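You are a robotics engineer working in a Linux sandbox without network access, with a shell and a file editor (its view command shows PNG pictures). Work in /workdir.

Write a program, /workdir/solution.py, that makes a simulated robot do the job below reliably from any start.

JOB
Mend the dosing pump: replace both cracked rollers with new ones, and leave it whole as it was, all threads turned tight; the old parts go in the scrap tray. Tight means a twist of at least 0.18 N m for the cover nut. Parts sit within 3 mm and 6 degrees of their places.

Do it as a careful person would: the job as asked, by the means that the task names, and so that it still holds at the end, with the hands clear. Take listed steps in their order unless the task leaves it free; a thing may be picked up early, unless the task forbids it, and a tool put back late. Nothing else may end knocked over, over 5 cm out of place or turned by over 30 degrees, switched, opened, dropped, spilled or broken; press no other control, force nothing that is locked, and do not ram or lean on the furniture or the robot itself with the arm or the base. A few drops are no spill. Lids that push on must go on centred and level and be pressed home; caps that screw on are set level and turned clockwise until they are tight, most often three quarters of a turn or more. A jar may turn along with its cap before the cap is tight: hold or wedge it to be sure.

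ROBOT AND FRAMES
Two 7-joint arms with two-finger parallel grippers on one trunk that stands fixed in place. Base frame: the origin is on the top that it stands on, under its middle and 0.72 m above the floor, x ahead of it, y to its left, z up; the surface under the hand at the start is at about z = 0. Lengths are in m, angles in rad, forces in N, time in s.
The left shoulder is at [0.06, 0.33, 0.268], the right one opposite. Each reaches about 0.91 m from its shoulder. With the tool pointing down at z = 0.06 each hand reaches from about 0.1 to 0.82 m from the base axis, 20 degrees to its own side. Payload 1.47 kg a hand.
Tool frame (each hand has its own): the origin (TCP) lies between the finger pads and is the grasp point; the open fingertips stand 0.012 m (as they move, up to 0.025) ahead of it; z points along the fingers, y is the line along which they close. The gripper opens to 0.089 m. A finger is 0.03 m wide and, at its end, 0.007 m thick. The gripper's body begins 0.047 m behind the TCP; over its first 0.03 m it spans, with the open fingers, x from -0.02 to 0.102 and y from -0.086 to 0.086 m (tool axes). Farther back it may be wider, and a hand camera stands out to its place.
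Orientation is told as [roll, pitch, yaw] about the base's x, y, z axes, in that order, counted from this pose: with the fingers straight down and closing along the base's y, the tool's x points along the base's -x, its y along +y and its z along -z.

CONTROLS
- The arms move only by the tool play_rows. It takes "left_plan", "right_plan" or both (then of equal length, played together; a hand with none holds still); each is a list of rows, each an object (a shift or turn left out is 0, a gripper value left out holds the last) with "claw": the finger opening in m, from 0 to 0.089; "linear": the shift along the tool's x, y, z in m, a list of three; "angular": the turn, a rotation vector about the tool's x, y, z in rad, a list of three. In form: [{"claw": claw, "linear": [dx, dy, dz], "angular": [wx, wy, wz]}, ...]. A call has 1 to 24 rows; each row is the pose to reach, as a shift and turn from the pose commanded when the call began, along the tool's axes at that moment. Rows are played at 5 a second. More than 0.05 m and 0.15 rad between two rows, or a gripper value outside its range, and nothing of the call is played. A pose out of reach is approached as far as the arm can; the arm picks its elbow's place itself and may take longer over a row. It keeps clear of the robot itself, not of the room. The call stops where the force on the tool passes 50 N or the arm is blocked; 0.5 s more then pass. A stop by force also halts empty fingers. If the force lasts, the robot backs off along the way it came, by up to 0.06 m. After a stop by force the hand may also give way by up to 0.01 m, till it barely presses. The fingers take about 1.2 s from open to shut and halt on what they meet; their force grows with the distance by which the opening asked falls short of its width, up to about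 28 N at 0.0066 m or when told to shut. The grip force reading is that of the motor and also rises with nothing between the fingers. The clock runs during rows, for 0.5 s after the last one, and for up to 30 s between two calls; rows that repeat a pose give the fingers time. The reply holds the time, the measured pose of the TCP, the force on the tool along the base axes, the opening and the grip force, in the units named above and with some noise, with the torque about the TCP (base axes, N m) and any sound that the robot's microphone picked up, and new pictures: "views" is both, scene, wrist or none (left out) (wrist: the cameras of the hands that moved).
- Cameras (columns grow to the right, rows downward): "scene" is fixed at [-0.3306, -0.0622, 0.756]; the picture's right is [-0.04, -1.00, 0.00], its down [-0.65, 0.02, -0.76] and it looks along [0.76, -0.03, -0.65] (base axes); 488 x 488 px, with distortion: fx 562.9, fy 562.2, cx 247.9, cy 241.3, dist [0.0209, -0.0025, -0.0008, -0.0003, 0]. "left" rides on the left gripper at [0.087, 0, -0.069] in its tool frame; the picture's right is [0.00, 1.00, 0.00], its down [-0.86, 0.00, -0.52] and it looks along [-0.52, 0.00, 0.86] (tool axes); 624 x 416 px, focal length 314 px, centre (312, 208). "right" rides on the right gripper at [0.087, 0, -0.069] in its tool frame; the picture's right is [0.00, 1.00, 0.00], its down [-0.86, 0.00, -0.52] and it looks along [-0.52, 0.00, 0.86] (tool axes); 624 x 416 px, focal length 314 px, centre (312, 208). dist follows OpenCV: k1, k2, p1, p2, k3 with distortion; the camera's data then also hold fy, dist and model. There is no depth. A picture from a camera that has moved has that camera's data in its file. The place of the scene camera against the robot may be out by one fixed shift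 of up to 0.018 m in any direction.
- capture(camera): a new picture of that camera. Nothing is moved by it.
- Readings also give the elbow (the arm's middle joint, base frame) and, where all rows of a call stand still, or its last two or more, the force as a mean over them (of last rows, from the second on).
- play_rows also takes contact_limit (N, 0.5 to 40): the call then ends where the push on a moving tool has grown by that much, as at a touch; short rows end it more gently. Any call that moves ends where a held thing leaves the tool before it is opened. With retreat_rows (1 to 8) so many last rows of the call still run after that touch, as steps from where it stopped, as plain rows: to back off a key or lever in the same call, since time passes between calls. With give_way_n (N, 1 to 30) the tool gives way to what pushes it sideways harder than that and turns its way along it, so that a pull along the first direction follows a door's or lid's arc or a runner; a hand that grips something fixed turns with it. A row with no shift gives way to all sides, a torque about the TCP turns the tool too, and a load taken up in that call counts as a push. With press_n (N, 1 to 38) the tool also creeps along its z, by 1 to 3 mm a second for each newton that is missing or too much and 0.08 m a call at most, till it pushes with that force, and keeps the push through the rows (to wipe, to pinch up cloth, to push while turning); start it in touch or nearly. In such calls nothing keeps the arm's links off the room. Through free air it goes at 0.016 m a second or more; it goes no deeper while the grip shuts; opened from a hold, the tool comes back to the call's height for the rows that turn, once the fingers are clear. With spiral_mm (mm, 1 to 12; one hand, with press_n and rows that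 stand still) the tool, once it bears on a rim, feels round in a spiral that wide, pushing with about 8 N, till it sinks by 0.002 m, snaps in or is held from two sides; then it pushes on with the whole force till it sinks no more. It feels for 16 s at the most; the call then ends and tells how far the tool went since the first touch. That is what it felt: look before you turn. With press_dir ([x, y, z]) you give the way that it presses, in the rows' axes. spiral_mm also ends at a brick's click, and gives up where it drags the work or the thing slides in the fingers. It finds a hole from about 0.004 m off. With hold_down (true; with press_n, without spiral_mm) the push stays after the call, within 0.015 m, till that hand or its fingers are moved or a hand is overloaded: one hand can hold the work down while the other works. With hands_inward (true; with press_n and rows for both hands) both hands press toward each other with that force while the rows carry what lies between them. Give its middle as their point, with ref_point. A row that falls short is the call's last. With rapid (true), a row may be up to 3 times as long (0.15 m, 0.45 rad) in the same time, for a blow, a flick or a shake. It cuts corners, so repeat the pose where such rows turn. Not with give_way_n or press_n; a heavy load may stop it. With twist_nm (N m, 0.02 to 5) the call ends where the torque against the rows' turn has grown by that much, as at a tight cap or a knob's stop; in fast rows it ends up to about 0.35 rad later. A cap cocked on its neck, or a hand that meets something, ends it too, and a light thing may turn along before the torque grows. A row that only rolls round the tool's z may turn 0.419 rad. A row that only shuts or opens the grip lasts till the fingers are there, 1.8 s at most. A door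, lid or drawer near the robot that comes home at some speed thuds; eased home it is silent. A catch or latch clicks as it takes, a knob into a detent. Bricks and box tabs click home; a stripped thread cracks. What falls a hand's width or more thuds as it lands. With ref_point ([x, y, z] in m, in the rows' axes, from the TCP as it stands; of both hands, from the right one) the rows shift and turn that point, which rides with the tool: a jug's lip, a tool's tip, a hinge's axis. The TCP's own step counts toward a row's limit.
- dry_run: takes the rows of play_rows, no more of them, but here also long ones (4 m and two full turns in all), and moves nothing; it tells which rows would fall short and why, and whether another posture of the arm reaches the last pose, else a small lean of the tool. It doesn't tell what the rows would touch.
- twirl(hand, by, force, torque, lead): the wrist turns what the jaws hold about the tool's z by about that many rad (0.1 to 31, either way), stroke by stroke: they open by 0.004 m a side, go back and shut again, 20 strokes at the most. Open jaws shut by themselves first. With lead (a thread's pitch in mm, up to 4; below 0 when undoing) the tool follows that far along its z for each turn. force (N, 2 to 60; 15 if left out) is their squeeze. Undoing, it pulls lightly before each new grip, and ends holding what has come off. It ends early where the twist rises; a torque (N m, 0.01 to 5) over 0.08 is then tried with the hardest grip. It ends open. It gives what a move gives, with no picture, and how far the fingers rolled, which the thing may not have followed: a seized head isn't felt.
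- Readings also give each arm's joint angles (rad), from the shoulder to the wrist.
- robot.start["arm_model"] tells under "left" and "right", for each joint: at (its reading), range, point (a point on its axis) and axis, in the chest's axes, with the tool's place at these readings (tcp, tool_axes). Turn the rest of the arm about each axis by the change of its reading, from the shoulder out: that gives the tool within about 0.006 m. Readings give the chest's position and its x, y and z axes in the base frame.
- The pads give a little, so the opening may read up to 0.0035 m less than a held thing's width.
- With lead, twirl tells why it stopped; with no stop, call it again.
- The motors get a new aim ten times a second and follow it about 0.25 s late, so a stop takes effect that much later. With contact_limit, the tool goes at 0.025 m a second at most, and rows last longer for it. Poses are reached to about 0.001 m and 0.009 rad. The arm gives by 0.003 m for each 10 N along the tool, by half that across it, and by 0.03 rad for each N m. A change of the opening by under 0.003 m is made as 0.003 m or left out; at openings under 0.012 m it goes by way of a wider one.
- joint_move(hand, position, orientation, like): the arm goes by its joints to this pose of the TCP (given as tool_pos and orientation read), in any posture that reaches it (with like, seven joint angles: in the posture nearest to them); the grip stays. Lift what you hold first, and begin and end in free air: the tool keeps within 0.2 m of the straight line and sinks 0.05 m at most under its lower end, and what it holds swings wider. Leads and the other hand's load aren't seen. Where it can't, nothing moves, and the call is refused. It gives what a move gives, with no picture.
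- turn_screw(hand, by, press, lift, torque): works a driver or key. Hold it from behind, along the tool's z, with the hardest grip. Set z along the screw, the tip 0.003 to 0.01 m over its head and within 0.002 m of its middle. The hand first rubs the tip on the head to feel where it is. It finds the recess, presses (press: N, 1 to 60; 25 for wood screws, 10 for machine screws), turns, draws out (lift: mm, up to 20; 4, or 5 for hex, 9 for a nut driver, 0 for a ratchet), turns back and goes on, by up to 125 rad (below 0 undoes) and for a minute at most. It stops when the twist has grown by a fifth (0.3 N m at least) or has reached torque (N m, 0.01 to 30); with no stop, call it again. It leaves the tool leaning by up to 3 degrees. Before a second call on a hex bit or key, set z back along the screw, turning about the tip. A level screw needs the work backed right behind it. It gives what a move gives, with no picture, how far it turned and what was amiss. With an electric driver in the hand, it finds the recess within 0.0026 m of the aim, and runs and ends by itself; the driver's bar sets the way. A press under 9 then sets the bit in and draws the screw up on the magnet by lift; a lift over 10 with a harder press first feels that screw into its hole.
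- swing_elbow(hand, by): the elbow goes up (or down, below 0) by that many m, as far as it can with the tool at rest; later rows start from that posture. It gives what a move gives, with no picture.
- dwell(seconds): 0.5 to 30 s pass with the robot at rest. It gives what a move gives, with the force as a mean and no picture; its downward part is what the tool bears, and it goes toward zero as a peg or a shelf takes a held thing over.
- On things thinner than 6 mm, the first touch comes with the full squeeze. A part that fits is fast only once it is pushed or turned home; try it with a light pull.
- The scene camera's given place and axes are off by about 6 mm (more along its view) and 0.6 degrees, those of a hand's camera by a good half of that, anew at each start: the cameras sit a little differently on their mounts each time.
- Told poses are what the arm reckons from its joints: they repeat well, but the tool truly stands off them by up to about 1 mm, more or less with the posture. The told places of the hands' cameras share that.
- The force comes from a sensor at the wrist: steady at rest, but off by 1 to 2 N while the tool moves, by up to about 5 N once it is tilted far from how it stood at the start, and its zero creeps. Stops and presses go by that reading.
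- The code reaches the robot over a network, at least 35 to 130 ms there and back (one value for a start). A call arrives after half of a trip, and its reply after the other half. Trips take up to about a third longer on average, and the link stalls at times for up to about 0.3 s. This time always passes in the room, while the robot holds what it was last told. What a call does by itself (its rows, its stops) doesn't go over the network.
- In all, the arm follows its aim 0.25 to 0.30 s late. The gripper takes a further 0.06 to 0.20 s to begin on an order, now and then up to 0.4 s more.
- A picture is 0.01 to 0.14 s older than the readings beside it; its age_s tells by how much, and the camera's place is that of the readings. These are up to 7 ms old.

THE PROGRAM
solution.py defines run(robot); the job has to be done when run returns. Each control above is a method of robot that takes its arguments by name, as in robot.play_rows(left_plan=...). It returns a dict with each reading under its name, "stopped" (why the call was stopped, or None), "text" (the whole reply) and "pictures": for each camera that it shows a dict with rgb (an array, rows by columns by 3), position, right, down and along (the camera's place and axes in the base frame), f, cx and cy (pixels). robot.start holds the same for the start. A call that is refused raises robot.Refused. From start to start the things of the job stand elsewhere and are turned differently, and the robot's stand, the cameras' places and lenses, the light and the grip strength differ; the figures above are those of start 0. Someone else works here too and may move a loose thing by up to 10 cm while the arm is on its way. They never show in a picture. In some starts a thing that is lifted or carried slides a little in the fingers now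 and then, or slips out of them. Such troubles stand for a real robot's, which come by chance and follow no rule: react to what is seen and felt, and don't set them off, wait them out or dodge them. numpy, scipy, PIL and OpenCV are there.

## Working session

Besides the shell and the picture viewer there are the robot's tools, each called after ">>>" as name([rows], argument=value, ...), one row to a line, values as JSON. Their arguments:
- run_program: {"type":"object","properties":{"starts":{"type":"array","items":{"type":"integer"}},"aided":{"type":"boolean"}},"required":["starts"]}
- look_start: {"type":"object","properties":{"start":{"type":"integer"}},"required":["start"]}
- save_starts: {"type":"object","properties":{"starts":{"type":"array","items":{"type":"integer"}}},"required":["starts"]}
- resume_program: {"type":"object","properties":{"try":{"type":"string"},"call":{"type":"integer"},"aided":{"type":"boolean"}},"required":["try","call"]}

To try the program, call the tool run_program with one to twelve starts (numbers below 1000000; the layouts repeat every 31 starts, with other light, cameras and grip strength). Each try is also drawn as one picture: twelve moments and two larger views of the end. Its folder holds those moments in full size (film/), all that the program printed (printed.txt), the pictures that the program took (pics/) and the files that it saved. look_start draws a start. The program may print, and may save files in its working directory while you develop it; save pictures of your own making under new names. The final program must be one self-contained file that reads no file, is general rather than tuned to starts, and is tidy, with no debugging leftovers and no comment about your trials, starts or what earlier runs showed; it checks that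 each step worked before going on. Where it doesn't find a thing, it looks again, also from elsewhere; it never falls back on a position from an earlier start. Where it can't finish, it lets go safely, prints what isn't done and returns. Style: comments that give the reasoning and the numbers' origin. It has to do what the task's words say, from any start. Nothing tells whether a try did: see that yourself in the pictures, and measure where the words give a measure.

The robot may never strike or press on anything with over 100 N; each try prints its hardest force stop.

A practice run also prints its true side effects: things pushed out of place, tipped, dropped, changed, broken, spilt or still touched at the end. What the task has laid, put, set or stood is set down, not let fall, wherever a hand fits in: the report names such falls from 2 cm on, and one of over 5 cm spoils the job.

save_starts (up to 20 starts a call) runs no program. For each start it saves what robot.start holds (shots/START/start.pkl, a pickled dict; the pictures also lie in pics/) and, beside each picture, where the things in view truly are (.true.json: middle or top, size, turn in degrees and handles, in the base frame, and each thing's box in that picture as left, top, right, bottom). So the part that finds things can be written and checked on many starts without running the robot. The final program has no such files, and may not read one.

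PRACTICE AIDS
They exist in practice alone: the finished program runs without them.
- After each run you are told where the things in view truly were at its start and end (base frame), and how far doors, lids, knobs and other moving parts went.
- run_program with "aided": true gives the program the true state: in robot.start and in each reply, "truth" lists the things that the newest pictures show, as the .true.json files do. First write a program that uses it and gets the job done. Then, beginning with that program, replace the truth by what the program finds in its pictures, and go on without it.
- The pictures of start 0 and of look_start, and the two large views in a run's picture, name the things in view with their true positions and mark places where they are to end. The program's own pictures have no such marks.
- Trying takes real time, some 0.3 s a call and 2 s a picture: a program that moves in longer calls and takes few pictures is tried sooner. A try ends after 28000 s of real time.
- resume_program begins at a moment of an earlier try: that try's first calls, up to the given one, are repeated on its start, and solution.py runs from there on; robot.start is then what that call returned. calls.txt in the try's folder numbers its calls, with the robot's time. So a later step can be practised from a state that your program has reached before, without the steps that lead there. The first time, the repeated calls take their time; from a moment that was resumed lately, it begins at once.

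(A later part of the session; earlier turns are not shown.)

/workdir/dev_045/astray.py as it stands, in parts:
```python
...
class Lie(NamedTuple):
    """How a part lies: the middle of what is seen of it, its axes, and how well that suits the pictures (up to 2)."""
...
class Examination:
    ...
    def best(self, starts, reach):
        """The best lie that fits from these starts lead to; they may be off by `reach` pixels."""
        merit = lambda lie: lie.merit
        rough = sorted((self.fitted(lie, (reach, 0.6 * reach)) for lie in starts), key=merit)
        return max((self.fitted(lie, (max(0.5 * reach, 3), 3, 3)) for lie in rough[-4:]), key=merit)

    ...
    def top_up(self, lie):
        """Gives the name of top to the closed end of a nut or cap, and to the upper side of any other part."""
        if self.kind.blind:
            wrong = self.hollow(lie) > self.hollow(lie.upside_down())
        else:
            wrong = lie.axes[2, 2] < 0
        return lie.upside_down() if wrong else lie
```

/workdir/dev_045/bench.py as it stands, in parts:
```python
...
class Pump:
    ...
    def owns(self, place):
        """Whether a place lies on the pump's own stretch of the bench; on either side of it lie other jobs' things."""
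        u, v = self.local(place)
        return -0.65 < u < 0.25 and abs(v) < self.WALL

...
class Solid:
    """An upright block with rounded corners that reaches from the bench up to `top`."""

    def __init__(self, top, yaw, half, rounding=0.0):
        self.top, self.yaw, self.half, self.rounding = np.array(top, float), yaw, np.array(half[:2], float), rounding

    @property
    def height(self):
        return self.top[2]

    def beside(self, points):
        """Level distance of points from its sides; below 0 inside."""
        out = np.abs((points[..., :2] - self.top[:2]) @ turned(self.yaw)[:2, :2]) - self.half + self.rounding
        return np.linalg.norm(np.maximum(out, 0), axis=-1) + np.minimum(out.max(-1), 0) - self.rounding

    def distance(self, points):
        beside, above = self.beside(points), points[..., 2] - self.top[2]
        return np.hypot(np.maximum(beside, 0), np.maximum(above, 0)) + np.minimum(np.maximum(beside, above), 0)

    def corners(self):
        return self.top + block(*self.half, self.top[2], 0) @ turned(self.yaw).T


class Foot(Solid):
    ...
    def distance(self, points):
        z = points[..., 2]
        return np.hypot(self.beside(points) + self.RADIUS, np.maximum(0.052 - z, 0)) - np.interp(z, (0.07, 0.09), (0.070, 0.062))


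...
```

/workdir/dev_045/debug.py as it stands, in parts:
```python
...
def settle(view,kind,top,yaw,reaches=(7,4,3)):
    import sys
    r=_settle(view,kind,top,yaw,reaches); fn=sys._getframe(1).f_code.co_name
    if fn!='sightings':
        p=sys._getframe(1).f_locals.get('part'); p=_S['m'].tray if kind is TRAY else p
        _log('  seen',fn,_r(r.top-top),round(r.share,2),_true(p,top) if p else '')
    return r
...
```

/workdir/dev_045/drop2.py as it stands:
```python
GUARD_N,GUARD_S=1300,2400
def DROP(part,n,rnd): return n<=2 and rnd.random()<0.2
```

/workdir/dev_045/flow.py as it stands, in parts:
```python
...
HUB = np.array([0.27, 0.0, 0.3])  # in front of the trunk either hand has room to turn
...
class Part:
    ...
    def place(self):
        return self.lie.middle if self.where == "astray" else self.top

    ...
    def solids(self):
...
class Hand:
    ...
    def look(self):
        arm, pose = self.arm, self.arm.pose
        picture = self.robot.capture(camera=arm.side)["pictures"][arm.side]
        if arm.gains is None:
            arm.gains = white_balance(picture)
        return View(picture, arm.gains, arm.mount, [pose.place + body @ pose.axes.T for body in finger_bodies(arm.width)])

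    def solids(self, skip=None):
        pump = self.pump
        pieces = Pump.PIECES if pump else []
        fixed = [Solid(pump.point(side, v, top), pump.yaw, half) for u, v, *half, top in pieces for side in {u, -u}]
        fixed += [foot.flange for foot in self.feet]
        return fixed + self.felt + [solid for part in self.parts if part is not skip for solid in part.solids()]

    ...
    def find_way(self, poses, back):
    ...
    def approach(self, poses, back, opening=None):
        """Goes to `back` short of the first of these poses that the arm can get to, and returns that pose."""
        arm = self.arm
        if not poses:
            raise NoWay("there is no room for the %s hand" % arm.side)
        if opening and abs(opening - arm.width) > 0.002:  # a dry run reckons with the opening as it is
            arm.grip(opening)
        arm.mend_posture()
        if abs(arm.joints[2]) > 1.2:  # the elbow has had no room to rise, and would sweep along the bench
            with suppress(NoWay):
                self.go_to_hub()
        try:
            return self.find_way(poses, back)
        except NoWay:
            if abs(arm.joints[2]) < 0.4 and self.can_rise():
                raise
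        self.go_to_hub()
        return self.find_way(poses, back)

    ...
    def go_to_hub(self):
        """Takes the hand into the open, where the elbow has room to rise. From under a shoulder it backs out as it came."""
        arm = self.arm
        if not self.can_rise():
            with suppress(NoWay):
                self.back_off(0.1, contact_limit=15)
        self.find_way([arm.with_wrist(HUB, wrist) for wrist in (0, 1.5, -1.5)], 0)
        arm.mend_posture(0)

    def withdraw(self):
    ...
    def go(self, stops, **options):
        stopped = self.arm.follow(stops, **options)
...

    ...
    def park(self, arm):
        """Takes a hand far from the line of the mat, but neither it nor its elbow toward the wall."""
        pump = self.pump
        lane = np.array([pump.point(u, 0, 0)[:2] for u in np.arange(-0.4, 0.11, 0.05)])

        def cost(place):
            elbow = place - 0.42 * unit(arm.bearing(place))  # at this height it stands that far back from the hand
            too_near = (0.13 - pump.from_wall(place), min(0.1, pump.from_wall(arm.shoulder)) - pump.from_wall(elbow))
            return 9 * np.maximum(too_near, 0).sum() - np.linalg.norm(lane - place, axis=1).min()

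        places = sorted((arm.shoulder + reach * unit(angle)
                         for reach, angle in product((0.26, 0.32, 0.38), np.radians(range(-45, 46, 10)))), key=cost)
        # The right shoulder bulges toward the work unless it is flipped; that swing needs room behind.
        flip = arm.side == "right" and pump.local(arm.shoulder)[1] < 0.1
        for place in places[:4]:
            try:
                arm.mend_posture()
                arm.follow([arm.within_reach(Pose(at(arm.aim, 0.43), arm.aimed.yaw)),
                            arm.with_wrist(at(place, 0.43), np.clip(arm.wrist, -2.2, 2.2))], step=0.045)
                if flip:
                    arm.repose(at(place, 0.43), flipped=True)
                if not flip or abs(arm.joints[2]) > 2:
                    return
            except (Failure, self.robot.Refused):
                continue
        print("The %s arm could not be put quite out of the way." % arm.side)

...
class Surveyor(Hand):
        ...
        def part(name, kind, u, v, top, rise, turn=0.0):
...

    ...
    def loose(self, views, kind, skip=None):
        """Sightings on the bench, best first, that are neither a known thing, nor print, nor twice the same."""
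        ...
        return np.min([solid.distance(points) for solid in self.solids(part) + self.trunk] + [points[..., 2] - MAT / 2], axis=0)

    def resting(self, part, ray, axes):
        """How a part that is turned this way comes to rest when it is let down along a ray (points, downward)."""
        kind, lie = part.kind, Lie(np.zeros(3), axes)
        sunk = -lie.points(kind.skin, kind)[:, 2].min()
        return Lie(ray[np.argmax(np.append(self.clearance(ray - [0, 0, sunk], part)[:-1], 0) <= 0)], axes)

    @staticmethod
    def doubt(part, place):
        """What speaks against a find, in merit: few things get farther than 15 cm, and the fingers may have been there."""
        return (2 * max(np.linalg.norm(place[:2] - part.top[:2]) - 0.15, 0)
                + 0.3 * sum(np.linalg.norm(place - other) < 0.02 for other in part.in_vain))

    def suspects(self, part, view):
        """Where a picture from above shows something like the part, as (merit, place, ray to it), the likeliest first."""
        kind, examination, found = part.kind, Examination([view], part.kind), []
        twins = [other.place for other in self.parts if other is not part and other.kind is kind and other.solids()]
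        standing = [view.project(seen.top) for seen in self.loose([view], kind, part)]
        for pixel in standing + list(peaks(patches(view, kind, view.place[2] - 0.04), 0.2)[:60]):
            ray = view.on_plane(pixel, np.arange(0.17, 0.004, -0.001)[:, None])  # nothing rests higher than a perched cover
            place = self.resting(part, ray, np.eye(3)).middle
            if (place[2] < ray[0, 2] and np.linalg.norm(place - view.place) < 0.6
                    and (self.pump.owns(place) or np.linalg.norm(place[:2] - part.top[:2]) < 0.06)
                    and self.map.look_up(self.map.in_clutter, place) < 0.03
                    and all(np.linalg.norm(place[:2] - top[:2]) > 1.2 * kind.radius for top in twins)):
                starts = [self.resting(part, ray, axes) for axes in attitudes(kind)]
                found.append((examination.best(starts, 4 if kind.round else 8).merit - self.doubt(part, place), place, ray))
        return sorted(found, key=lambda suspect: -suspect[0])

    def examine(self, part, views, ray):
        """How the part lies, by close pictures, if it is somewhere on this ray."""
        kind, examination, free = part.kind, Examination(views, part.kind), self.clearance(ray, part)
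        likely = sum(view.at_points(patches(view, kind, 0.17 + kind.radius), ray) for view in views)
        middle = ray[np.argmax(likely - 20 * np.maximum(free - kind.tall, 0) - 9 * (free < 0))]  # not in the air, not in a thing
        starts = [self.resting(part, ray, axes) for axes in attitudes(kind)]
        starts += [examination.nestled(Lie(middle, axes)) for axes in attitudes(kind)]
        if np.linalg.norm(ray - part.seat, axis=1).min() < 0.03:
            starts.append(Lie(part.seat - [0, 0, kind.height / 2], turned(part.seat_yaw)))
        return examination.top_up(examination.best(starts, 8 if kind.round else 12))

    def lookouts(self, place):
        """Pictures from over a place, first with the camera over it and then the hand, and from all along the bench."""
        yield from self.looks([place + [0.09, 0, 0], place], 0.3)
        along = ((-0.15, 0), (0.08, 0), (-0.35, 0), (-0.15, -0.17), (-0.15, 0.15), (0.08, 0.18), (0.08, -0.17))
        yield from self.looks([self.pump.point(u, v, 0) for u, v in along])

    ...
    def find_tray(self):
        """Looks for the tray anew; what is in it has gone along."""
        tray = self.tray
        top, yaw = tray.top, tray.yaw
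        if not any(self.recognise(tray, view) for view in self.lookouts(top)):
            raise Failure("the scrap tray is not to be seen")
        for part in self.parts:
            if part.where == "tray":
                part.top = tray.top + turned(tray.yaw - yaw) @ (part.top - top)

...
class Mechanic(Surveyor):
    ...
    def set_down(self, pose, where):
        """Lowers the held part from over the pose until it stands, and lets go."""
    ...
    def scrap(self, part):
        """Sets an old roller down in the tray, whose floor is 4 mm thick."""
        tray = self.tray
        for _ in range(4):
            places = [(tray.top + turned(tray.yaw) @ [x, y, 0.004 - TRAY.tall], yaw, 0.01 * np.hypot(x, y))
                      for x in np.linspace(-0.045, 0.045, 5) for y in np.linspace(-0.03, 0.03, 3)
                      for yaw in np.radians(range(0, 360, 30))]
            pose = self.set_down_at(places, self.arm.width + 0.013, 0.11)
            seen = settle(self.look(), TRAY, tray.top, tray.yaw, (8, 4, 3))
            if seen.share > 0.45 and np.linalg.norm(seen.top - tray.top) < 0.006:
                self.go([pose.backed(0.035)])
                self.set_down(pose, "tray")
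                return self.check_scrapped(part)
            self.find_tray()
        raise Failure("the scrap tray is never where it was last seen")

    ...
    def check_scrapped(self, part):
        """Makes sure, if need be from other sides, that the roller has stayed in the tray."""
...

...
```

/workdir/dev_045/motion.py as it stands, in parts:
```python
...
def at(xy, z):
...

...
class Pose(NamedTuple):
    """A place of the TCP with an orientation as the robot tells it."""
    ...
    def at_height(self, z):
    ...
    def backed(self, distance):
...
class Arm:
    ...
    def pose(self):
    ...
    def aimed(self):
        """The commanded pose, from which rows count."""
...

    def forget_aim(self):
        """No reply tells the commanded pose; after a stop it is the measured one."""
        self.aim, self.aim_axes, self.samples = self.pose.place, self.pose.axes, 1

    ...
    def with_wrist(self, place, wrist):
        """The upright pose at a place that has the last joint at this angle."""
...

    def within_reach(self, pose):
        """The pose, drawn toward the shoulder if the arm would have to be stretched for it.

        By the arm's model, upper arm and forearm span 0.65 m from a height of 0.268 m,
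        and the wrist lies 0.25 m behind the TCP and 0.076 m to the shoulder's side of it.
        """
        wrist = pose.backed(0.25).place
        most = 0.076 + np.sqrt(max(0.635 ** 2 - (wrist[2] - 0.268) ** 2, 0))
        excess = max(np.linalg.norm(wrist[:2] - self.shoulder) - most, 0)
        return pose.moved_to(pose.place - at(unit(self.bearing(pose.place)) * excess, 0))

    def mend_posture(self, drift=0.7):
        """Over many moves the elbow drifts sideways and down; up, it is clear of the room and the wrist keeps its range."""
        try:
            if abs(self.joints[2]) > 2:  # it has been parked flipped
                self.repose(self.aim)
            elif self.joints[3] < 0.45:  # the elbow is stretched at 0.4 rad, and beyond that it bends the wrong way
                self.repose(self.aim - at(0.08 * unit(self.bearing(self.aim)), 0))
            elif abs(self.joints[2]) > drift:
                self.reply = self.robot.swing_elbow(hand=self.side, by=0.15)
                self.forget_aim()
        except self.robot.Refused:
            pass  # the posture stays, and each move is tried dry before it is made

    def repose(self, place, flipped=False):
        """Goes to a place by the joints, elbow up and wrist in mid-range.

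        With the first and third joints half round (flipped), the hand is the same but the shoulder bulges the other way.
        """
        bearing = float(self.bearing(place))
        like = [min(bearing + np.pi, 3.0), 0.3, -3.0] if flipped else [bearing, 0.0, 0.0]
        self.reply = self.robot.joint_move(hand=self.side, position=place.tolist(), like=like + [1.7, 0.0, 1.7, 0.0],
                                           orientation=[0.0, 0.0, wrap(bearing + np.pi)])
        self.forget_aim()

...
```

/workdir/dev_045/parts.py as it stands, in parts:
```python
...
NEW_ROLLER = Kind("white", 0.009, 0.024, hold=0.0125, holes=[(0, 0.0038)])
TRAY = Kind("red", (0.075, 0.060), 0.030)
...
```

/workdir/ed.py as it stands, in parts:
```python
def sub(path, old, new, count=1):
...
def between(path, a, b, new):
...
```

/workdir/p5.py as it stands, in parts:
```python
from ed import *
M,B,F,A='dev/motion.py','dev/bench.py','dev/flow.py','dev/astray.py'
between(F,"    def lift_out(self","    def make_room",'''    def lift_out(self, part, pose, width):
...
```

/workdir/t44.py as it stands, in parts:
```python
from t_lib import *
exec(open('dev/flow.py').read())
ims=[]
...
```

View /workdir/v/a.png

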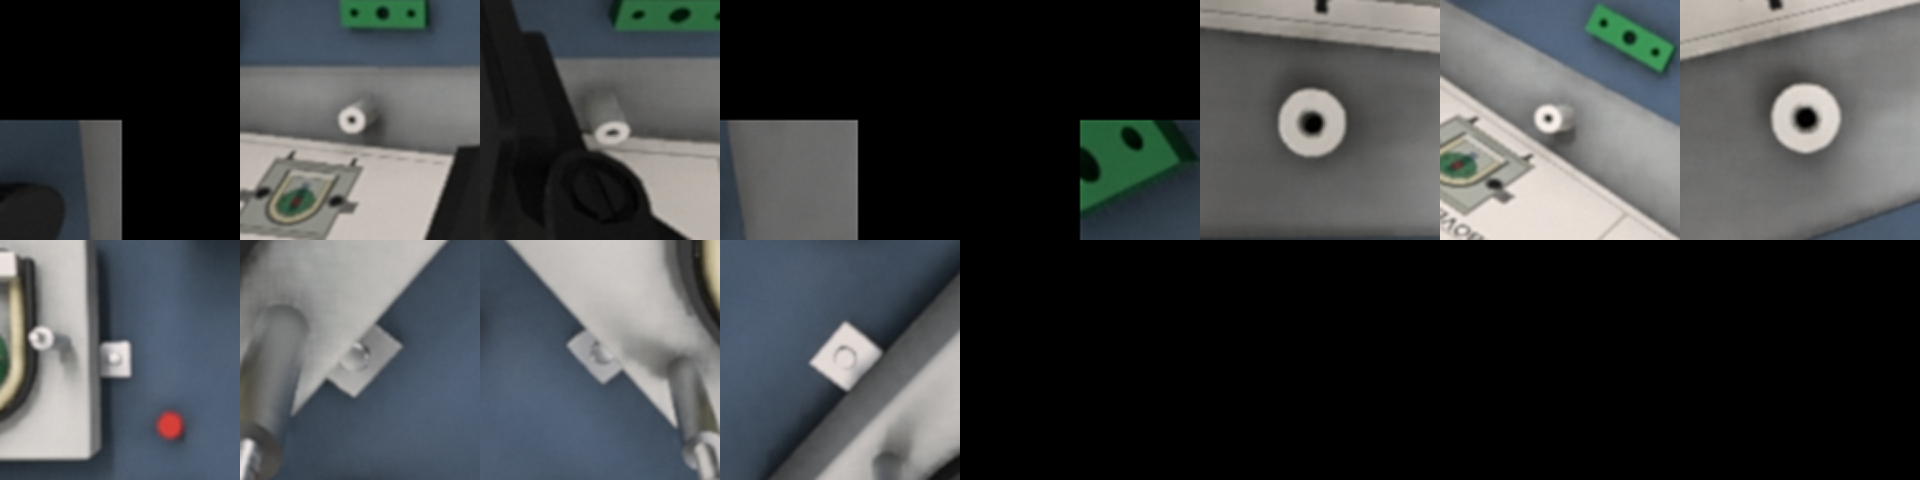

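```bash
cd /workdir && cat > p46.py <<'E'
from ed import *
M,F,B='dev/motion.py','dev/flow.py','dev/bench.py'
sub(M,'''    def forget_aim(self):''','''    @property
    def flipped(self):
        """Whether the shoulder or the wrist is half round from its usual posture, which no rows undo."""
        joints = self.joints
        return abs(joints[2]) > 2 or (abs(joints[4]) > 1.6 and joints[5] < 0)

    def forget_aim(self):''')
between(M,'    def mend_posture(','    def repose(','''    def mend_posture(self, drift=0.7):
        """Over many moves the elbow drifts sideways and down; up, it is clear of the room and the wrist keeps its range."""
        with suppress(self.robot.Refused):  # the posture then stays, and each move is tried dry before it is made
            # The elbow is stretched at 0.4 rad, and beyond that it bends the wrong way. Flipping back needs free air.
            if self.joints[3] < 0.45 or (self.flipped and (self.aim[2] > 0.28 or not drift)):
                self.repose(self.within_reach(Pose(at(self.aim, 0.43), 0.0), 0.03).place)
            elif abs(self.joints[2]) > drift and self.joints[5] > 0.2:  # a swing would flip a wrist that is straight
                self.reply = self.robot.swing_elbow(hand=self.side, by=0.15)
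                self.forget_aim()

''')
sub(M,'def within_reach(self, pose):','def within_reach(self, pose, spare=0.0):')
sub(M,'- most, 0)','- most + spare, 0)')
sub(F,'''        if abs(arm.joints[2]) > 1.2:  # the elbow has had no room to rise, and would sweep along the bench''',
'''        if arm.flipped or abs(arm.joints[2]) > 1.2:  # it has had no room to right itself; the elbow would sweep the bench''')
sub(F,'''        self.find_way([arm.with_wrist(HUB, wrist) for wrist in (0, 1.5, -1.5)], 0)
        arm.mend_posture(0)
''','''        try:
            self.find_way([arm.with_wrist(HUB, wrist) for wrist in (0, 1.5, -1.5)] + [arm.aimed.at_height(HUB[2])], 0)
        finally:
            arm.mend_posture(0)
''')
sub(F,'''                if not flip or abs(arm.joints[2]) > 2:''','''                if not flip or arm.flipped:''')
# tray
sub(F,'''        tray = self.tray
        for _ in range(4):
            places''','''        tray, tolerance = self.tray, 0.006
        for _ in range(4):
            places''')
sub(F,'''            seen = settle(self.look(), TRAY, tray.top, tray.yaw, (8, 4, 3))
            if seen.share > 0.45 and np.linalg.norm(seen.top - tray.top) < 0.006:
                self.go([pose.backed(0.035)])
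                self.set_down(pose, "tray")
                return self.check_scrapped(part)
            self.find_tray()
''','''            top, seen = tray.top, settle(self.look(), TRAY, tray.top, tray.yaw, (8, 4, 3))
            if seen.share > 0.45 and np.linalg.norm(seen.top - top) < tolerance:
                self.go([pose.backed(0.035)])
                self.set_down(pose, "tray")
                return self.check_scrapped(part)
            self.find_tray()
            # From close by, the label on its wall can pass for its outline; the picture from above is the surer one.
            tolerance = 0.02 if np.linalg.norm(tray.top - top) < 0.004 else 0.006
''')
# search
between(F,'    @staticmethod\n    def doubt(','    def suspects(','''    def doubt(self, part, place):
        """What speaks against a find, in merit.

        Few things get farther than 15 cm, none lies within another (but for a pin), and the fingers may have been there.
        """
        within = any(solid.distance(place) < 0.002 for solid in self.solids(part) + self.trunk if solid.half.min() > 0.0065)
        return (2 * max(np.linalg.norm(place[:2] - part.top[:2]) - 0.15, 0) + 0.3 * within
                + 0.3 * sum(np.linalg.norm(place - other) < 0.02 for other in part.in_vain))

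''')
sub(F,'''        return examination.top_up(examination.best(starts, 8 if kind.round else 12))
''','''        lies = [examination.top_up(examination.best(starts, 8 if kind.round else 12))]
        if kind is NEW_ROLLER:  # its shaded side has the grey of the bench, so one that stands there is better known by its ring
            lies += [Lie(seen.top - [0, 0, kind.height / 2], np.eye(3), 0.45 + seen.share)
                     for seen in self.loose(views, kind, part) if np.linalg.norm(ray - seen.top, axis=1).min() < 0.02]
        return max(lies, key=lambda lie: lie.merit)
''')
sub(F,'''(0.08, 0.18), (0.08, -0.17))''','''(0.08, 0.18), (0.08, -0.17), (-0.6, 0.05))''')
sub(B,'-0.65 < u < 0.25','-0.75 < u < 0.25')
E
python3 p46.py && ./build.sh dev/drop2.py && cat t29.py | head -40
```

```text
2214 solution.py
from dset import *
import time
class FA(Arm):
    def __init__(s,side): s.side=side; s.sign=1 if side=='left' else -1; s.shoulder=np.array([.06,.33*s.sign])
class NoMap:
    height=0
    def distance(s,p): return np.ones(p.shape[:-1])
def fake(pump,side='left'):
    m=Mechanic.__new__(Mechanic); m.pump=pump; m.held=None; m.arm=FA(side); m.other=FA('right' if side=='left' else 'left')
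    m.feet=[Foot(m.arm.shoulder),Foot(m.other.shoulder)]; m.trunk=m.feet+[Solid((0,0,.6),0,(.05,.05),.05)]; m.map=NoMap(); m.parts=[]; m.felt=[]
    return m
def test(m,part):
    for (width,choices),play in product(any_grips(part.kind,part.lie),(0.008,0.045)):
        t=time.time(); o=min(width+play,.089); R=m.tight_grips(part,[p for p,_ in choices],width,o)
        print(width,o,len(R),'%.0fs'%(time.time()-t))
        for p,g in list(zip(R,m.margins(part,R,width,o) if R else []))[:4]: print('   m%.1f y%.0f p%.2f r%.2f'%(g*1000,np.degrees(p.yaw)%360,p.pitch,p.roll),np.round((part.lie.middle-p.place)@p.axes*1000,1))
if __name__=='__main__':
  m=fake(Pump((0.162,-0.15),-np.pi/2))
  part=Part('new roller',NEW_ROLLER,(0.076,-0.254,0.027),0,'astray'); part.lie=Lie(part.top-[0,0,.012],turned(0.3)); m.parts=[part]
  test(m,part)
  m=fake(Pump((0.26,-0.15),-np.pi/2)); m.parts=[part,Part('new roller',NEW_ROLLER,m.pump.point(-.0205,.01,.077),0,'pump')]
  part.lie=Lie(m.pump.point(.008,-.025,.063),np.eye(3)); test(m,part)
  m=fake(Pump((0.26,-0.15),-np.pi/2)); part=Part('bar',BAR,(0.105,-0.272,0.01),0,'astray'); m.parts=[part]
  part.lie=Lie(part.top-[0,0,.005],turned(float(sys.argv[1]))); test(m,part)
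```

>>> run_program(starts=[308,311,312,256,320,321,322,323,324,325], aided=true)

```text
start 308: the program ran to its end; ended at 1516 s after 1300 calls; force stops 0; side effects: none; picture: runs/048_start308/film.png
truly, at the start (base frame, m): pump tube middle [0.16, -0.15, 0.063], turned -90.0 degrees; roller middle [0.011, 0.109, 0.012], turned -95.0 degrees; rotor bar middle [0.172, -0.15, 0.082], turned -90.0 degrees; pump cover middle [0.162, -0.15, 0.088], turned -90.0 degrees; cover nut middle [0.162, -0.088, 0.118], turned -90.0 degrees; cover nut middle [0.162, -0.212, 0.118], turned -90.0 degrees; scrap top [0.145, 0.169, 0.007], turned -52.0 degrees; leaflet middle [0.49, 0.017, 0.133], turned -97.0 degrees; scrap screen middle [0.248, -0.442, 0.017], turned 1.0 degrees; scrap screen middle [0.25, -0.603, 0.017], turned -1.0 degrees; rinse arm middle [0.157, -0.565, 0.014], turned -90.0 degrees
truly, at the end (base frame, m): pump tube middle [0.16, -0.15, 0.063], turned -90.0 degrees; roller middle [0.172, -0.13, 0.065], turned -151.0 degrees; roller middle [0.008, 0.094, 0.012], turned -93.0 degrees; rotor bar middle [0.289, -0.032, 0.008], turned -90.0 degrees; pump cover middle [0.326, 0.436, 0.037], turned -1.0 degrees; rotor cap middle [0.229, -0.022, 0.01], turned -81.0 degrees; cover nut middle [0.175, 0.017, 0.012], turned -172.0 degrees; cover nut middle [0.294, -0.221, 0.012], turned -2.0 degrees; cracked roller middle [0.144, 0.127, 0.019], turned -59.0 degrees; cracked roller middle [0.179, 0.156, 0.019], turned -61.0 degrees; scrap top [0.145, 0.169, 0.007], turned -52.0 degrees; leaflet middle [0.49, 0.017, 0.133], turned -97.0 degrees; scrap tray middle [0.145, 0.169, 0.018], turned -52.0 degrees; scrap screen middle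 [0.25, -0.603, 0.017], turned -1.0 degrees
Trying again: the nut slipped out of the fingers
Trying again: the new roller slipped out of the fingers
Trying again: the new roller slipped out of the fingers
GUARD ABORT
calls 1301 dry 771 robot 1512 s wall 2025 s elbow (0.183, 'left', 729)

start 311: the program ran to its end; ended at 1073 s after 438 calls; force stops 0; side effects: none; picture: runs/048_start311/film.png
truly, at the start (base frame, m): pump tube middle [0.16, -0.1, 0.063], turned -90.0 degrees; roller middle [0.003, -0.145, 0.012], turned -178.0 degrees; roller middle [0.285, -0.092, 0.015], turned 172.0 degrees; rotor bar middle [0.172, -0.1, 0.082], turned -90.0 degrees; pump cover middle [0.162, -0.1, 0.088], turned -90.0 degrees; cover nut middle [0.162, -0.038, 0.118], turned -90.0 degrees; cover nut middle [0.162, -0.162, 0.118], turned -90.0 degrees; scrap top [0.087, 0.162, 0.007], turned -54.0 degrees; leaflet middle [0.502, 0.056, 0.133], turned -94.0 degrees; scrap screen middle [0.248, -0.392, 0.017], turned 1.0 degrees; scrap screen middle [0.25, -0.553, 0.017], turned -1.0 degrees
truly, at the end (base frame, m): pump tube middle [0.16, -0.1, 0.063], turned -90.0 degrees; roller middle [0.003, -0.145, 0.012], turned -178.0 degrees; roller middle [0.285, -0.092, 0.015], turned 172.0 degrees; rotor bar middle [0.355, -0.209, 0.005], turned -90.0 degrees; pump cover middle [0.274, 0.1, 0.04], turned -105.0 degrees; rotor cap middle [0.305, -0.14, 0.01], turned -61.0 degrees; cover nut middle [0.289, -0.196, 0.012], turned 2.0 degrees; cover nut middle [0.14, 0.055, 0.012], turned 167.0 degrees; cracked roller middle [0.137, -0.098, 0.06], turned -17.0 degrees; cracked roller middle [0.083, 0.125, 0.019], turned -51.0 degrees; scrap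 top [0.087, 0.162, 0.007], turned -54.0 degrees; scrap tray middle [0.087, 0.162, 0.018], turned -54.0 degrees; leaflet middle [0.502, 0.056, 0.133], turned -94.0 degrees; scrap screen middle [0.25, -0.553, 0.017], turned -1.0 degrees; leaflet middle [0.459, -0.82, 0.133], turned -90.0 degrees
Trying again: the cracked roller slipped out of the fingers
Trying again: the fingers cannot get at the cracked roller
Trying again: something is in the way of the fingers at the cracked roller
Trying again: something is in the way of the fingers at the cracked roller
Trying again: the fingers closed to 6.0 mm, which is not the cracked roller
Trying again: the fingers cannot get at the cracked roller
Trying again: something is in the way of the fingers at the cracked roller
Trying again: something is in the way of the fingers at the cracked roller
Stopped: something is in the way of the fingers at the cracked roller
Not done: discard cracked roller, fit new roller, fit new roller, fit rotor bar, fit rotor cap, fit cover, fit nut, fit nut
calls 438 dry 99 robot 1072 s wall 1998 s elbow (0.35, 'left', 428)

start 312: the program ran to its end; ended at 747 s after 337 calls; force stops 0; side effects: none; picture: runs/048_start312/film.png
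truly, at the start (base frame, m): pump tube middle [0.26, -0.15, 0.063], turned -90.0 degrees; roller middle [0.179, -0.009, 0.015], turned 63.0 degrees; roller middle [0.24, 0.106, 0.015], turned -109.0 degrees; rotor bar middle [0.272, -0.15, 0.082], turned -90.0 degrees; pump cover middle [0.262, -0.15, 0.088], turned -90.0 degrees; rotor cap middle [0.272, -0.15, 0.094], turned -90.0 degrees; cover nut middle [0.262, -0.088, 0.118], turned -90.0 degrees; cover nut middle [0.262, -0.212, 0.118], turned -90.0 degrees; cracked roller middle [0.272, -0.129, 0.065], turned -90.0 degrees; cracked roller middle [0.272, -0.171, 0.065], turned -90.0 degrees; scrap top [0.255, 0.24, 0.007], turned -90.0 degrees; leaflet middle [0.553, -0.011, 0.133], turned -87.0 degrees; scrap screen middle [0.348, -0.442, 0.017], turned 1.0 degrees; scrap tray middle [0.255, 0.24, 0.018], turned -90.0 degrees; rinse arm middle [0.257, -0.565, 0.014], turned -90.0 degrees; scrap screen middle [0.35, -0.603, 0.017], turned -1.0 degrees
truly, at the end (base frame, m): pump tube middle [0.26, -0.15, 0.063], turned -90.0 degrees; roller middle [0.179, -0.009, 0.015], turned 63.0 degrees; roller middle [0.24, 0.106, 0.015], turned -109.0 degrees; rotor bar middle [0.315, 0.124, 0.008], turned 0.0 degrees; pump cover middle [0.325, 0.44, 0.037], turned 0.0 degrees; rotor cap middle [0.285, 0.065, 0.01], turned -60.0 degrees; cover nut middle [0.261, 0.006, 0.012], turned -50.0 degrees; cover nut middle [0.201, 0.05, 0.012], turned 164.0 degrees; cracked roller middle [0.275, 0.242, 0.019], turned -30.0 degrees; cracked roller middle [0.235, -0.131, 0.06], turned -91.0 degrees; scrap top [0.255, 0.24, 0.007], turned -90.0 degrees; scrap screen middle [0.348, -0.442, 0.017], turned 1.0 degrees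; leaflet middle [0.553, -0.011, 0.133], turned -87.0 degrees; scrap screen middle [0.35, -0.603, 0.017], turned -1.0 degrees; rinse arm middle [0.257, -0.565, 0.014], turned -90.0 degrees; wash arm middle [0.193, -0.56, 0.016], turned -90.0 degrees
Trying again: the cover slipped out of the fingers
Trying again: the cracked roller slipped out of the fingers
Trying again: the fingers cannot get at the cracked roller
Trying again: the fingers closed to 0.0 mm, which is not the cracked roller
Trying again: the cracked roller is not to be seen
Stopped: the fingers closed to 12.9 mm, which is not the cracked roller
Not done: discard cracked roller, fit new roller, fit new roller, fit rotor bar, fit rotor cap, fit cover, fit nut, fit nut
calls 337 dry 74 robot 747 s wall 1341 s elbow (0.4158, 'left', 236)

start 256: the program ran to its end; ended at 1942 s after 1018 calls; force stops 1, the hardest at 50 N; side effects: none; picture: runs/048_start256/film.png
truly, at the start (base frame, m): pump tube middle [0.26, -0.15, 0.063], turned -90.0 degrees; roller middle [0.153, -0.254, 0.012], turned 38.0 degrees; roller middle [0.237, 0.023, 0.015], turned -152.0 degrees; rotor bar middle [0.272, -0.15, 0.082], turned -90.0 degrees; pump cover middle [0.262, -0.15, 0.088], turned -90.0 degrees; rotor cap middle [0.272, -0.15, 0.094], turned -90.0 degrees; cover nut middle [0.262, -0.088, 0.118], turned -90.0 degrees; cover nut middle [0.262, -0.212, 0.118], turned -90.0 degrees; cracked roller middle [0.272, -0.129, 0.065], turned -90.0 degrees; cracked roller middle [0.272, -0.171, 0.065], turned -90.0 degrees; scrap top [0.255, 0.24, 0.007], turned -90.0 degrees; leaflet middle [0.607, -0.031, 0.133], turned -88.0 degrees; scrap screen middle [0.348, -0.442, 0.017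], turned 1.0 degrees; scrap tray middle [0.255, 0.24, 0.018], turned -90.0 degrees
truly, at the end (base frame, m): pump tube middle [0.26, -0.15, 0.063], turned -90.0 degrees; roller middle [0.225, -0.077, 0.063], turned 103.0 degrees; roller middle [0.272, -0.171, 0.065], turned 45.0 degrees; rotor bar middle [0.272, -0.15, 0.081], turned -90.0 degrees; pump cover middle [0.335, 0.475, 0.037], turned 4.0 degrees; rotor cap middle [0.272, -0.15, 0.094], turned -129.0 degrees; cover nut middle [0.195, 0.076, 0.012], turned -109.0 degrees; cover nut middle [0.395, -0.19, 0.012], turned 140.0 degrees; cracked roller middle [0.277, 0.24, 0.019], turned -30.0 degrees; cracked roller middle [0.28, 0.282, 0.016], turned 178.0 degrees; scrap top [0.255, 0.24, 0.007], turned -90.0 degrees; spring middle [0.3, 0.655, 0.028], turned -90.0 degrees; scrap tray middle [0.255, 0.24, 0.018], turned -90.0 degrees; scrap screen middle [0.35, -0.603, 0.017], turned -1.0 degrees; rinse arm middle [0.257, -0.565, 0.014], turned -90.0 degrees; wash arm middle [0.193, -0.56, 0.016], turned -90.0 degrees
Trying again: the new roller slipped out of the fingers
Trying again: something is in the way of the fingers at the new roller
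Trying again: the fingers closed to 0.0 mm, which is not the new roller
Trying again: the rotor cap slipped out of the fingers
Trying again: the cover slipped out of the fingers
Trying again: the fingers closed to 0.0 mm, which is not the cover
Trying again: the fingers closed to 0.0 mm, which is not the cover
Trying again: the fingers closed to 0.0 mm, which is not the cover
Stopped: the fingers closed to 0.0 mm, which is not the cover
Not done: fit cover, fit nut, fit nut
calls 1018 dry 259 robot 1942 s wall 1930 s elbow (0.3831, 'left', 209)

start 320: the program ran to its end; ended at 787 s after 455 calls; force stops 0; side effects: none; picture: runs/048_start320/film.png
truly, at the start (base frame, m): pump tube middle [0.15, 0.04, 0.063], turned 180.0 degrees; roller middle [0.32, 0.072, 0.015], turned -143.0 degrees; roller middle [0.313, 0.015, 0.015], turned -7.0 degrees; rotor bar middle [0.15, 0.028, 0.082], turned 180.0 degrees; pump cover middle [0.15, 0.038, 0.088], turned 180.0 degrees; rotor cap middle [0.15, 0.028, 0.094], turned 180.0 degrees; cover nut middle [0.212, 0.038, 0.118], turned 180.0 degrees; cover nut middle [0.088, 0.038, 0.118], turned 180.0 degrees; scrap top [0.54, 0.045, 0.007], turned 180.0 degrees; leaflet middle [0.367, -0.268, 0.134], turned 163.0 degrees; scrap tray middle [0.54, 0.045, 0.018], turned 180.0 degrees
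truly, at the end (base frame, m): pump tube middle [0.15, 0.04, 0.063], turned 180.0 degrees; roller middle [0.129, 0.028, 0.065], turned -104.0 degrees; roller middle [0.171, 0.028, 0.065], turned 44.0 degrees; rotor bar middle [0.15, 0.028, 0.082], turned 180.0 degrees; pump cover middle [0.15, 0.037, 0.088], turned 180.0 degrees; rotor cap middle [0.15, 0.028, 0.094], turned 180.0 degrees; cover nut middle [0.212, 0.038, 0.118], turned -39.0 degrees; cover nut middle [0.088, 0.038, 0.118], turned -165.0 degrees; cracked roller middle [0.539, 0.046, 0.019], turned -133.0 degrees; cracked roller middle [0.509, 0.047, 0.019], turned -179.0 degrees; scrap top [0.54, 0.045, 0.007], turned 180.0 degrees; leaflet middle [0.367, -0.268, 0.134], turned 163.0 degrees; scrap screen middle [-0.142, -0.048, 0.017], turned -89.0 degrees
Trying again: the cracked roller slipped out of the fingers
The pump is mended.
calls 455 dry 53 robot 787 s wall 585 s elbow (0.3811, 'left', 10)

start 321: the program ran to its end; ended at 1670 s after 1240 calls; force stops 0; side effects: none; picture: runs/048_start321/film.png
truly, at the start (base frame, m): pump tube middle [0.26, -0.25, 0.063], turned -90.0 degrees; roller middle [0.333, -0.108, 0.015], turned 141.0 degrees; roller middle [0.377, -0.197, 0.015], turned -63.0 degrees; rotor bar middle [0.272, -0.25, 0.082], turned -90.0 degrees; pump cover middle [0.262, -0.25, 0.088], turned -90.0 degrees; rotor cap middle [0.272, -0.25, 0.094], turned -90.0 degrees; cover nut middle [0.262, -0.188, 0.118], turned -90.0 degrees; cover nut middle [0.262, -0.312, 0.118], turned -90.0 degrees; cracked roller middle [0.272, -0.229, 0.065], turned -90.0 degrees; cracked roller middle [0.272, -0.271, 0.065], turned -90.0 degrees; scrap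 top [0.162, -0.064, 0.007], turned 90.0 degrees; scrap screen middle [0.348, -0.542, 0.017], turned 1.0 degrees; scrap screen middle [0.35, -0.703, 0.017], turned -1.0 degrees; leaflet middle [0.544, -0.031, 0.133], turned -87.0 degrees
truly, at the end (base frame, m): pump tube middle [0.261, -0.25, 0.063], turned -89.0 degrees; roller middle [0.272, -0.27, 0.065], turned -138.0 degrees; roller middle [0.272, -0.23, 0.065], turned 11.0 degrees; rotor bar middle [0.272, -0.25, 0.082], turned -90.0 degrees; pump cover middle [0.263, -0.25, 0.088], turned -90.0 degrees; rotor cap middle [0.272, -0.25, 0.094], turned -141.0 degrees; cover nut middle [0.262, -0.188, 0.118], turned 18.0 degrees; cover nut middle [0.262, -0.312, 0.118], turned 129.0 degrees; cracked roller middle [0.16, -0.065, 0.019], turned -90.0 degrees; cracked roller middle [0.16, -0.095, 0.019], turned -90.0 degrees; scrap top [0.162, -0.064, 0.007], turned 90.0 degrees; scrap tray middle [0.161, -0.064, 0.018], turned 90.0 degrees; scrap screen middle [0.348, -0.542, 0.017], turned 1.0 degrees; scrap screen middle [0.35, -0.703, 0.017], turned -1.0 degrees; rinse arm middle [0.257, -0.665, 0.014], turned -90.0 degrees; leaflet middle [0.544, -0.031, 0.133], turned -87.0 degrees
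Trying again: the nut slipped out of the fingers
Trying again: the fingers cannot get at the nut
Trying again: the nut slipped out of the fingers
Trying again: the rotor cap slipped out of the fingers
Trying again: the nut has slid in the fingers
The pump is mended.
calls 1240 dry 639 robot 1670 s wall 2191 s elbow (0.2378, 'left', 970)

start 322: the program ran to its end; ended at 697 s after 252 calls; force stops 0; side effects: none; picture: runs/048_start322/film.png
truly, at the start (base frame, m): pump tube middle [0.21, -0.2, 0.063], turned -90.0 degrees; roller middle [0.358, -0.171, 0.015], turned 77.0 degrees; roller middle [0.101, -0.142, 0.012], turned 112.0 degrees; rotor bar middle [0.222, -0.2, 0.082], turned -90.0 degrees; pump cover middle [0.212, -0.2, 0.088], turned -90.0 degrees; rotor cap middle [0.222, -0.2, 0.094], turned -90.0 degrees; cover nut middle [0.212, -0.138, 0.118], turned -90.0 degrees; cover nut middle [0.212, -0.262, 0.118], turned -90.0 degrees; cracked roller middle [0.222, -0.179, 0.065], turned -90.0 degrees; cracked roller middle [0.222, -0.221, 0.065], turned -90.0 degrees; scrap top [0.146, 0.055, 0.007], turned 86.0 degrees; leaflet middle [0.536, -0.01, 0.133], turned -90.0 degrees; scrap screen middle [0.298, -0.492, 0.017], turned 1.0 degrees; scrap tray middle [0.146, 0.055, 0.018], turned 86.0 degrees; scrap screen middle [0.3, -0.653, 0.017], turned -1.0 degrees; rinse arm middle [0.207, -0.615, 0.014], turned -90.0 degrees
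truly, at the end (base frame, m): pump tube middle [0.211, -0.201, 0.063], turned -91.0 degrees; roller middle [0.358, -0.171, 0.015], turned 77.0 degrees; roller middle [0.101, -0.142, 0.012], turned 112.0 degrees; rotor bar middle [0.222, -0.2, 0.082], turned -90.0 degrees; pump cover middle [0.33, -0.01, 0.04], turned -90.0 degrees; rotor cap middle [0.235, -0.213, 0.062], turned -67.0 degrees; cover nut middle [0.155, -0.065, 0.012], turned 31.0 degrees; cover nut middle [0.215, -0.054, 0.012], turned 161.0 degrees; cracked roller middle [0.222, -0.18, 0.065], turned -90.0 degrees; cracked roller middle [0.222, -0.221, 0.065], turned -93.0 degrees; scrap top [0.146, 0.055, 0.007], turned 86.0 degrees; pump barrel middle [0.325, 0.61, 0.049], turned -90.0 degrees; scrap screen middle [0.3, -0.653, 0.017], turned -1.0 degrees; scrap screen middle [0.298, -0.492, 0.017], turned 1.0 degrees; pump lid middle [0.3, 0.725, 0.019], turned -94.0 degrees; rinse arm middle [0.207, -0.615, 0.014], turned -90.0 degrees
Trying again: the rotor cap slipped out of the fingers
Trying again: the fingers cannot get at the rotor cap
Trying again: the fingers closed to 0.0 mm, which is not the rotor cap
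Trying again: the fingers cannot get at the rotor cap
Stopped: the fingers cannot get at the rotor cap
Not done: remove rotor cap, remove rotor bar, discard cracked roller, discard cracked roller, fit new roller, fit new roller, fit rotor bar, fit rotor cap, fit cover, fit
calls 252 dry 52 robot 697 s wall 1872 s elbow (0.4191, 'left', 205)

start 323: the program ran to its end; ended at 556 s after 282 calls; force stops 0; side effects: none; picture: runs/048_start323/film.png
truly, at the start (base frame, m): pump tube middle [0.26, -0.15, 0.063], turned -90.0 degrees; roller middle [0.366, -0.216, 0.015], turned -20.0 degrees; roller middle [0.226, 0.122, 0.015], turned -76.0 degrees; rotor bar middle [0.272, -0.15, 0.082], turned -90.0 degrees; pump cover middle [0.262, -0.15, 0.088], turned -90.0 degrees; rotor cap middle [0.272, -0.15, 0.094], turned -90.0 degrees; cover nut middle [0.262, -0.088, 0.118], turned -90.0 degrees; cover nut middle [0.262, -0.212, 0.118], turned -90.0 degrees; cracked roller middle [0.272, -0.129, 0.065], turned -90.0 degrees; cracked roller middle [0.272, -0.171, 0.065], turned -90.0 degrees; scrap top [0.255, 0.24, 0.007], turned -90.0 degrees; scrap screen middle [0.348, -0.442, 0.017], turned 1.0 degrees; leaflet middle [0.581, 0.041, 0.133], turned -84.0 degrees; rinse arm middle [0.257, -0.565, 0.014], turned -90.0 degrees; scrap screen middle [0.35, -0.603, 0.017], turned -1.0 degrees
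truly, at the end (base frame, m): pump tube middle [0.26, -0.15, 0.063], turned -90.0 degrees; roller middle [0.366, -0.216, 0.015], turned -20.0 degrees; roller middle [0.226, 0.122, 0.015], turned -76.0 degrees; pump cover middle [0.504, -0.204, 0.038], turned -170.0 degrees; cover nut middle [0.22, 0.02, 0.012], turned -111.0 degrees; cover nut middle [0.316, -0.011, 0.012], turned 101.0 degrees; scrap top [0.255, 0.24, 0.007], turned -90.0 degrees; pump barrel middle [0.375, 0.66, 0.049], turned -90.0 degrees; spring middle [0.3, 0.655, 0.028], turned -90.0 degrees; spring middle [0.235, 0.66, 0.028], turned -90.0 degrees; scrap tray middle [0.255, 0.24, 0.018], turned -90.0 degrees; scrap screen middle [0.35, -0.603, 0.017], turned -1.0 degrees; rinse arm middle [0.257, -0.565, 0.014], turned -90.0 degrees; wash arm middle [0.193, -0.56, 0.016], turned -90.0 degrees; scrap screen middle [0.348, -0.442, 0.017], turned 1.0 degrees
Trying again: the cover slipped out of the fingers
Trying again: the cover slipped out of the fingers
Trying again: the fingers closed to 0.0 mm, which is not the cover
Trying again: the fingers closed to 0.0 mm, which is not the cover
Stopped: the cover is not to be seen
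Not done: remove cover, remove rotor cap, remove rotor bar, discard cracked roller, discard cracked roller, fit new roller, fit new roller, fit rotor bar, fit rotor cap, 
calls 282 dry 56 robot 556 s wall 453 s elbow (0.402, 'left', 241)

start 324: the program ran to its end; ended at 626 s after 275 calls; force stops 0; side effects: none; picture: runs/048_start324/film.png
truly, at the start (base frame, m): pump tube middle [0.21, -0.2, 0.063], turned -90.0 degrees; roller middle [0.169, -0.309, 0.015], turned -89.0 degrees; roller middle [0.153, -0.013, 0.015], turned -16.0 degrees; rotor bar middle [0.222, -0.2, 0.082], turned -90.0 degrees; pump cover middle [0.212, -0.2, 0.088], turned -90.0 degrees; rotor cap middle [0.222, -0.2, 0.094], turned -90.0 degrees; cover nut middle [0.212, -0.138, 0.118], turned -90.0 degrees; cover nut middle [0.212, -0.262, 0.118], turned -90.0 degrees; cracked roller middle [0.222, -0.179, 0.065], turned -90.0 degrees; scrap top [0.176, 0.137, 0.007], turned -14.0 degrees; leaflet middle [0.527, -0.065, 0.133], turned -81.0 degrees; scrap screen middle [0.298, -0.492, 0.017], turned 1.0 degrees; scrap tray middle [0.176, 0.137, 0.018], turned -14.0 degrees
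truly, at the end (base frame, m): pump tube middle [0.21, -0.2, 0.063], turned -90.0 degrees; roller middle [0.169, -0.309, 0.015], turned -89.0 degrees; roller middle [0.153, -0.013, 0.015], turned -16.0 degrees; rotor bar middle [0.335, -0.075, 0.008], turned -90.0 degrees; pump cover middle [0.35, 0.25, 0.04], turned -75.0 degrees; rotor cap middle [0.27, -0.07, 0.01], turned -80.0 degrees; cover nut middle [0.345, -0.2, 0.012], turned 126.0 degrees; cover nut middle [0.2, -0.05, 0.012], turned 155.0 degrees; cracked roller middle [0.172, 0.114, 0.019], turned -60.0 degrees; cracked roller middle [0.239, -0.201, 0.062], turned 87.0 degrees; scrap top [0.176, 0.137, 0.007], turned -14.0 degrees; pump barrel middle [0.325, 0.61, 0.049], turned -90.0 degrees; spring middle [0.25, 0.605, 0.028], turned -90.0 degrees; spring middle [0.185, 0.61, 0.028], turned -90.0 degrees; scrap screen middle [0.3, -0.653, 0.017], turned -1.0 degrees; scrap screen middle [0.298, -0.492, 0.017], turned 1.0 degrees
Trying again: the cracked roller slipped out of the fingers
Trying again: the fingers cannot get at the cracked roller
Trying again: something is in the way of the fingers at the cracked roller
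Trying again: something is in the way of the fingers at the cracked roller
Stopped: the cracked roller is not to be seen
Not done: discard cracked roller, fit new roller, fit new roller, fit rotor bar, fit rotor cap, fit cover, fit nut, fit nut
calls 275 dry 52 robot 626 s wall 1225 s elbow (0.4367, 'left', 73)

start 325: the program ran to its end; ended at 1376 s after 1300 calls; force stops 0; side effects: none; picture: runs/048_start325/film.png
truly, at the start (base frame, m): pump tube middle [0.21, -0.2, 0.063], turned -90.0 degrees; roller middle [0.168, -0.025, 0.015], turned 166.0 degrees; rotor bar middle [0.222, -0.2, 0.082], turned -90.0 degrees; pump cover middle [0.212, -0.2, 0.088], turned -90.0 degrees; rotor cap middle [0.222, -0.2, 0.094], turned -90.0 degrees; cover nut middle [0.212, -0.138, 0.118], turned -90.0 degrees; cover nut middle [0.212, -0.262, 0.118], turned -90.0 degrees; cracked roller middle [0.222, -0.179, 0.065], turned -90.0 degrees; scrap top [0.153, 0.138, 0.007], turned 85.0 degrees; leaflet middle [0.549, -0.106, 0.133], turned -95.0 degrees; scrap screen middle [0.298, -0.492, 0.017], turned 1.0 degrees; scrap screen middle [0.3, -0.653, 0.017], turned -1.0 degrees; scrap tray middle [0.153, 0.138, 0.018], turned 85.0 degrees
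truly, at the end (base frame, m): pump tube middle [0.21, -0.2, 0.063], turned -90.0 degrees; roller middle [0.168, -0.025, 0.015], turned 166.0 degrees; roller middle [0.044, -0.169, 0.012], turned -150.0 degrees; rotor bar middle [0.222, -0.2, 0.082], turned -90.0 degrees; pump cover middle [0.212, -0.2, 0.088], turned -90.0 degrees; rotor cap middle [0.222, -0.2, 0.094], turned -90.0 degrees; cover nut middle [0.345, -0.235, 0.012], turned -172.0 degrees; cover nut middle [0.19, -0.294, 0.012], turned -128.0 degrees; cracked roller middle [0.222, -0.179, 0.065], turned -90.0 degrees; cracked roller middle [0.222, -0.221, 0.065], turned -90.0 degrees; scrap top [0.153, 0.138, 0.007], turned 85.0 degrees; leaflet middle [0.549, -0.106, 0.133], turned -95.0 degrees; scrap tray middle [0.153, 0.138, 0.018], turned 85.0 degrees; scrap screen middle [0.298, -0.492, 0.017], turned 1.0 degrees; scrap screen middle [0.3, -0.653, 0.017], turned -1.0 degrees; rinse arm middle [0.207, -0.615, 0.014], turned -90.0 degrees
Trying again: the nut slipped out of the fingers
Trying again: the nut is not to be seen
Trying again: the nut is not to be seen
GUARD ABORT
calls 1301 dry 830 robot 1376 s wall 1786 s elbow (0.3739, 'left', 1250)
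```

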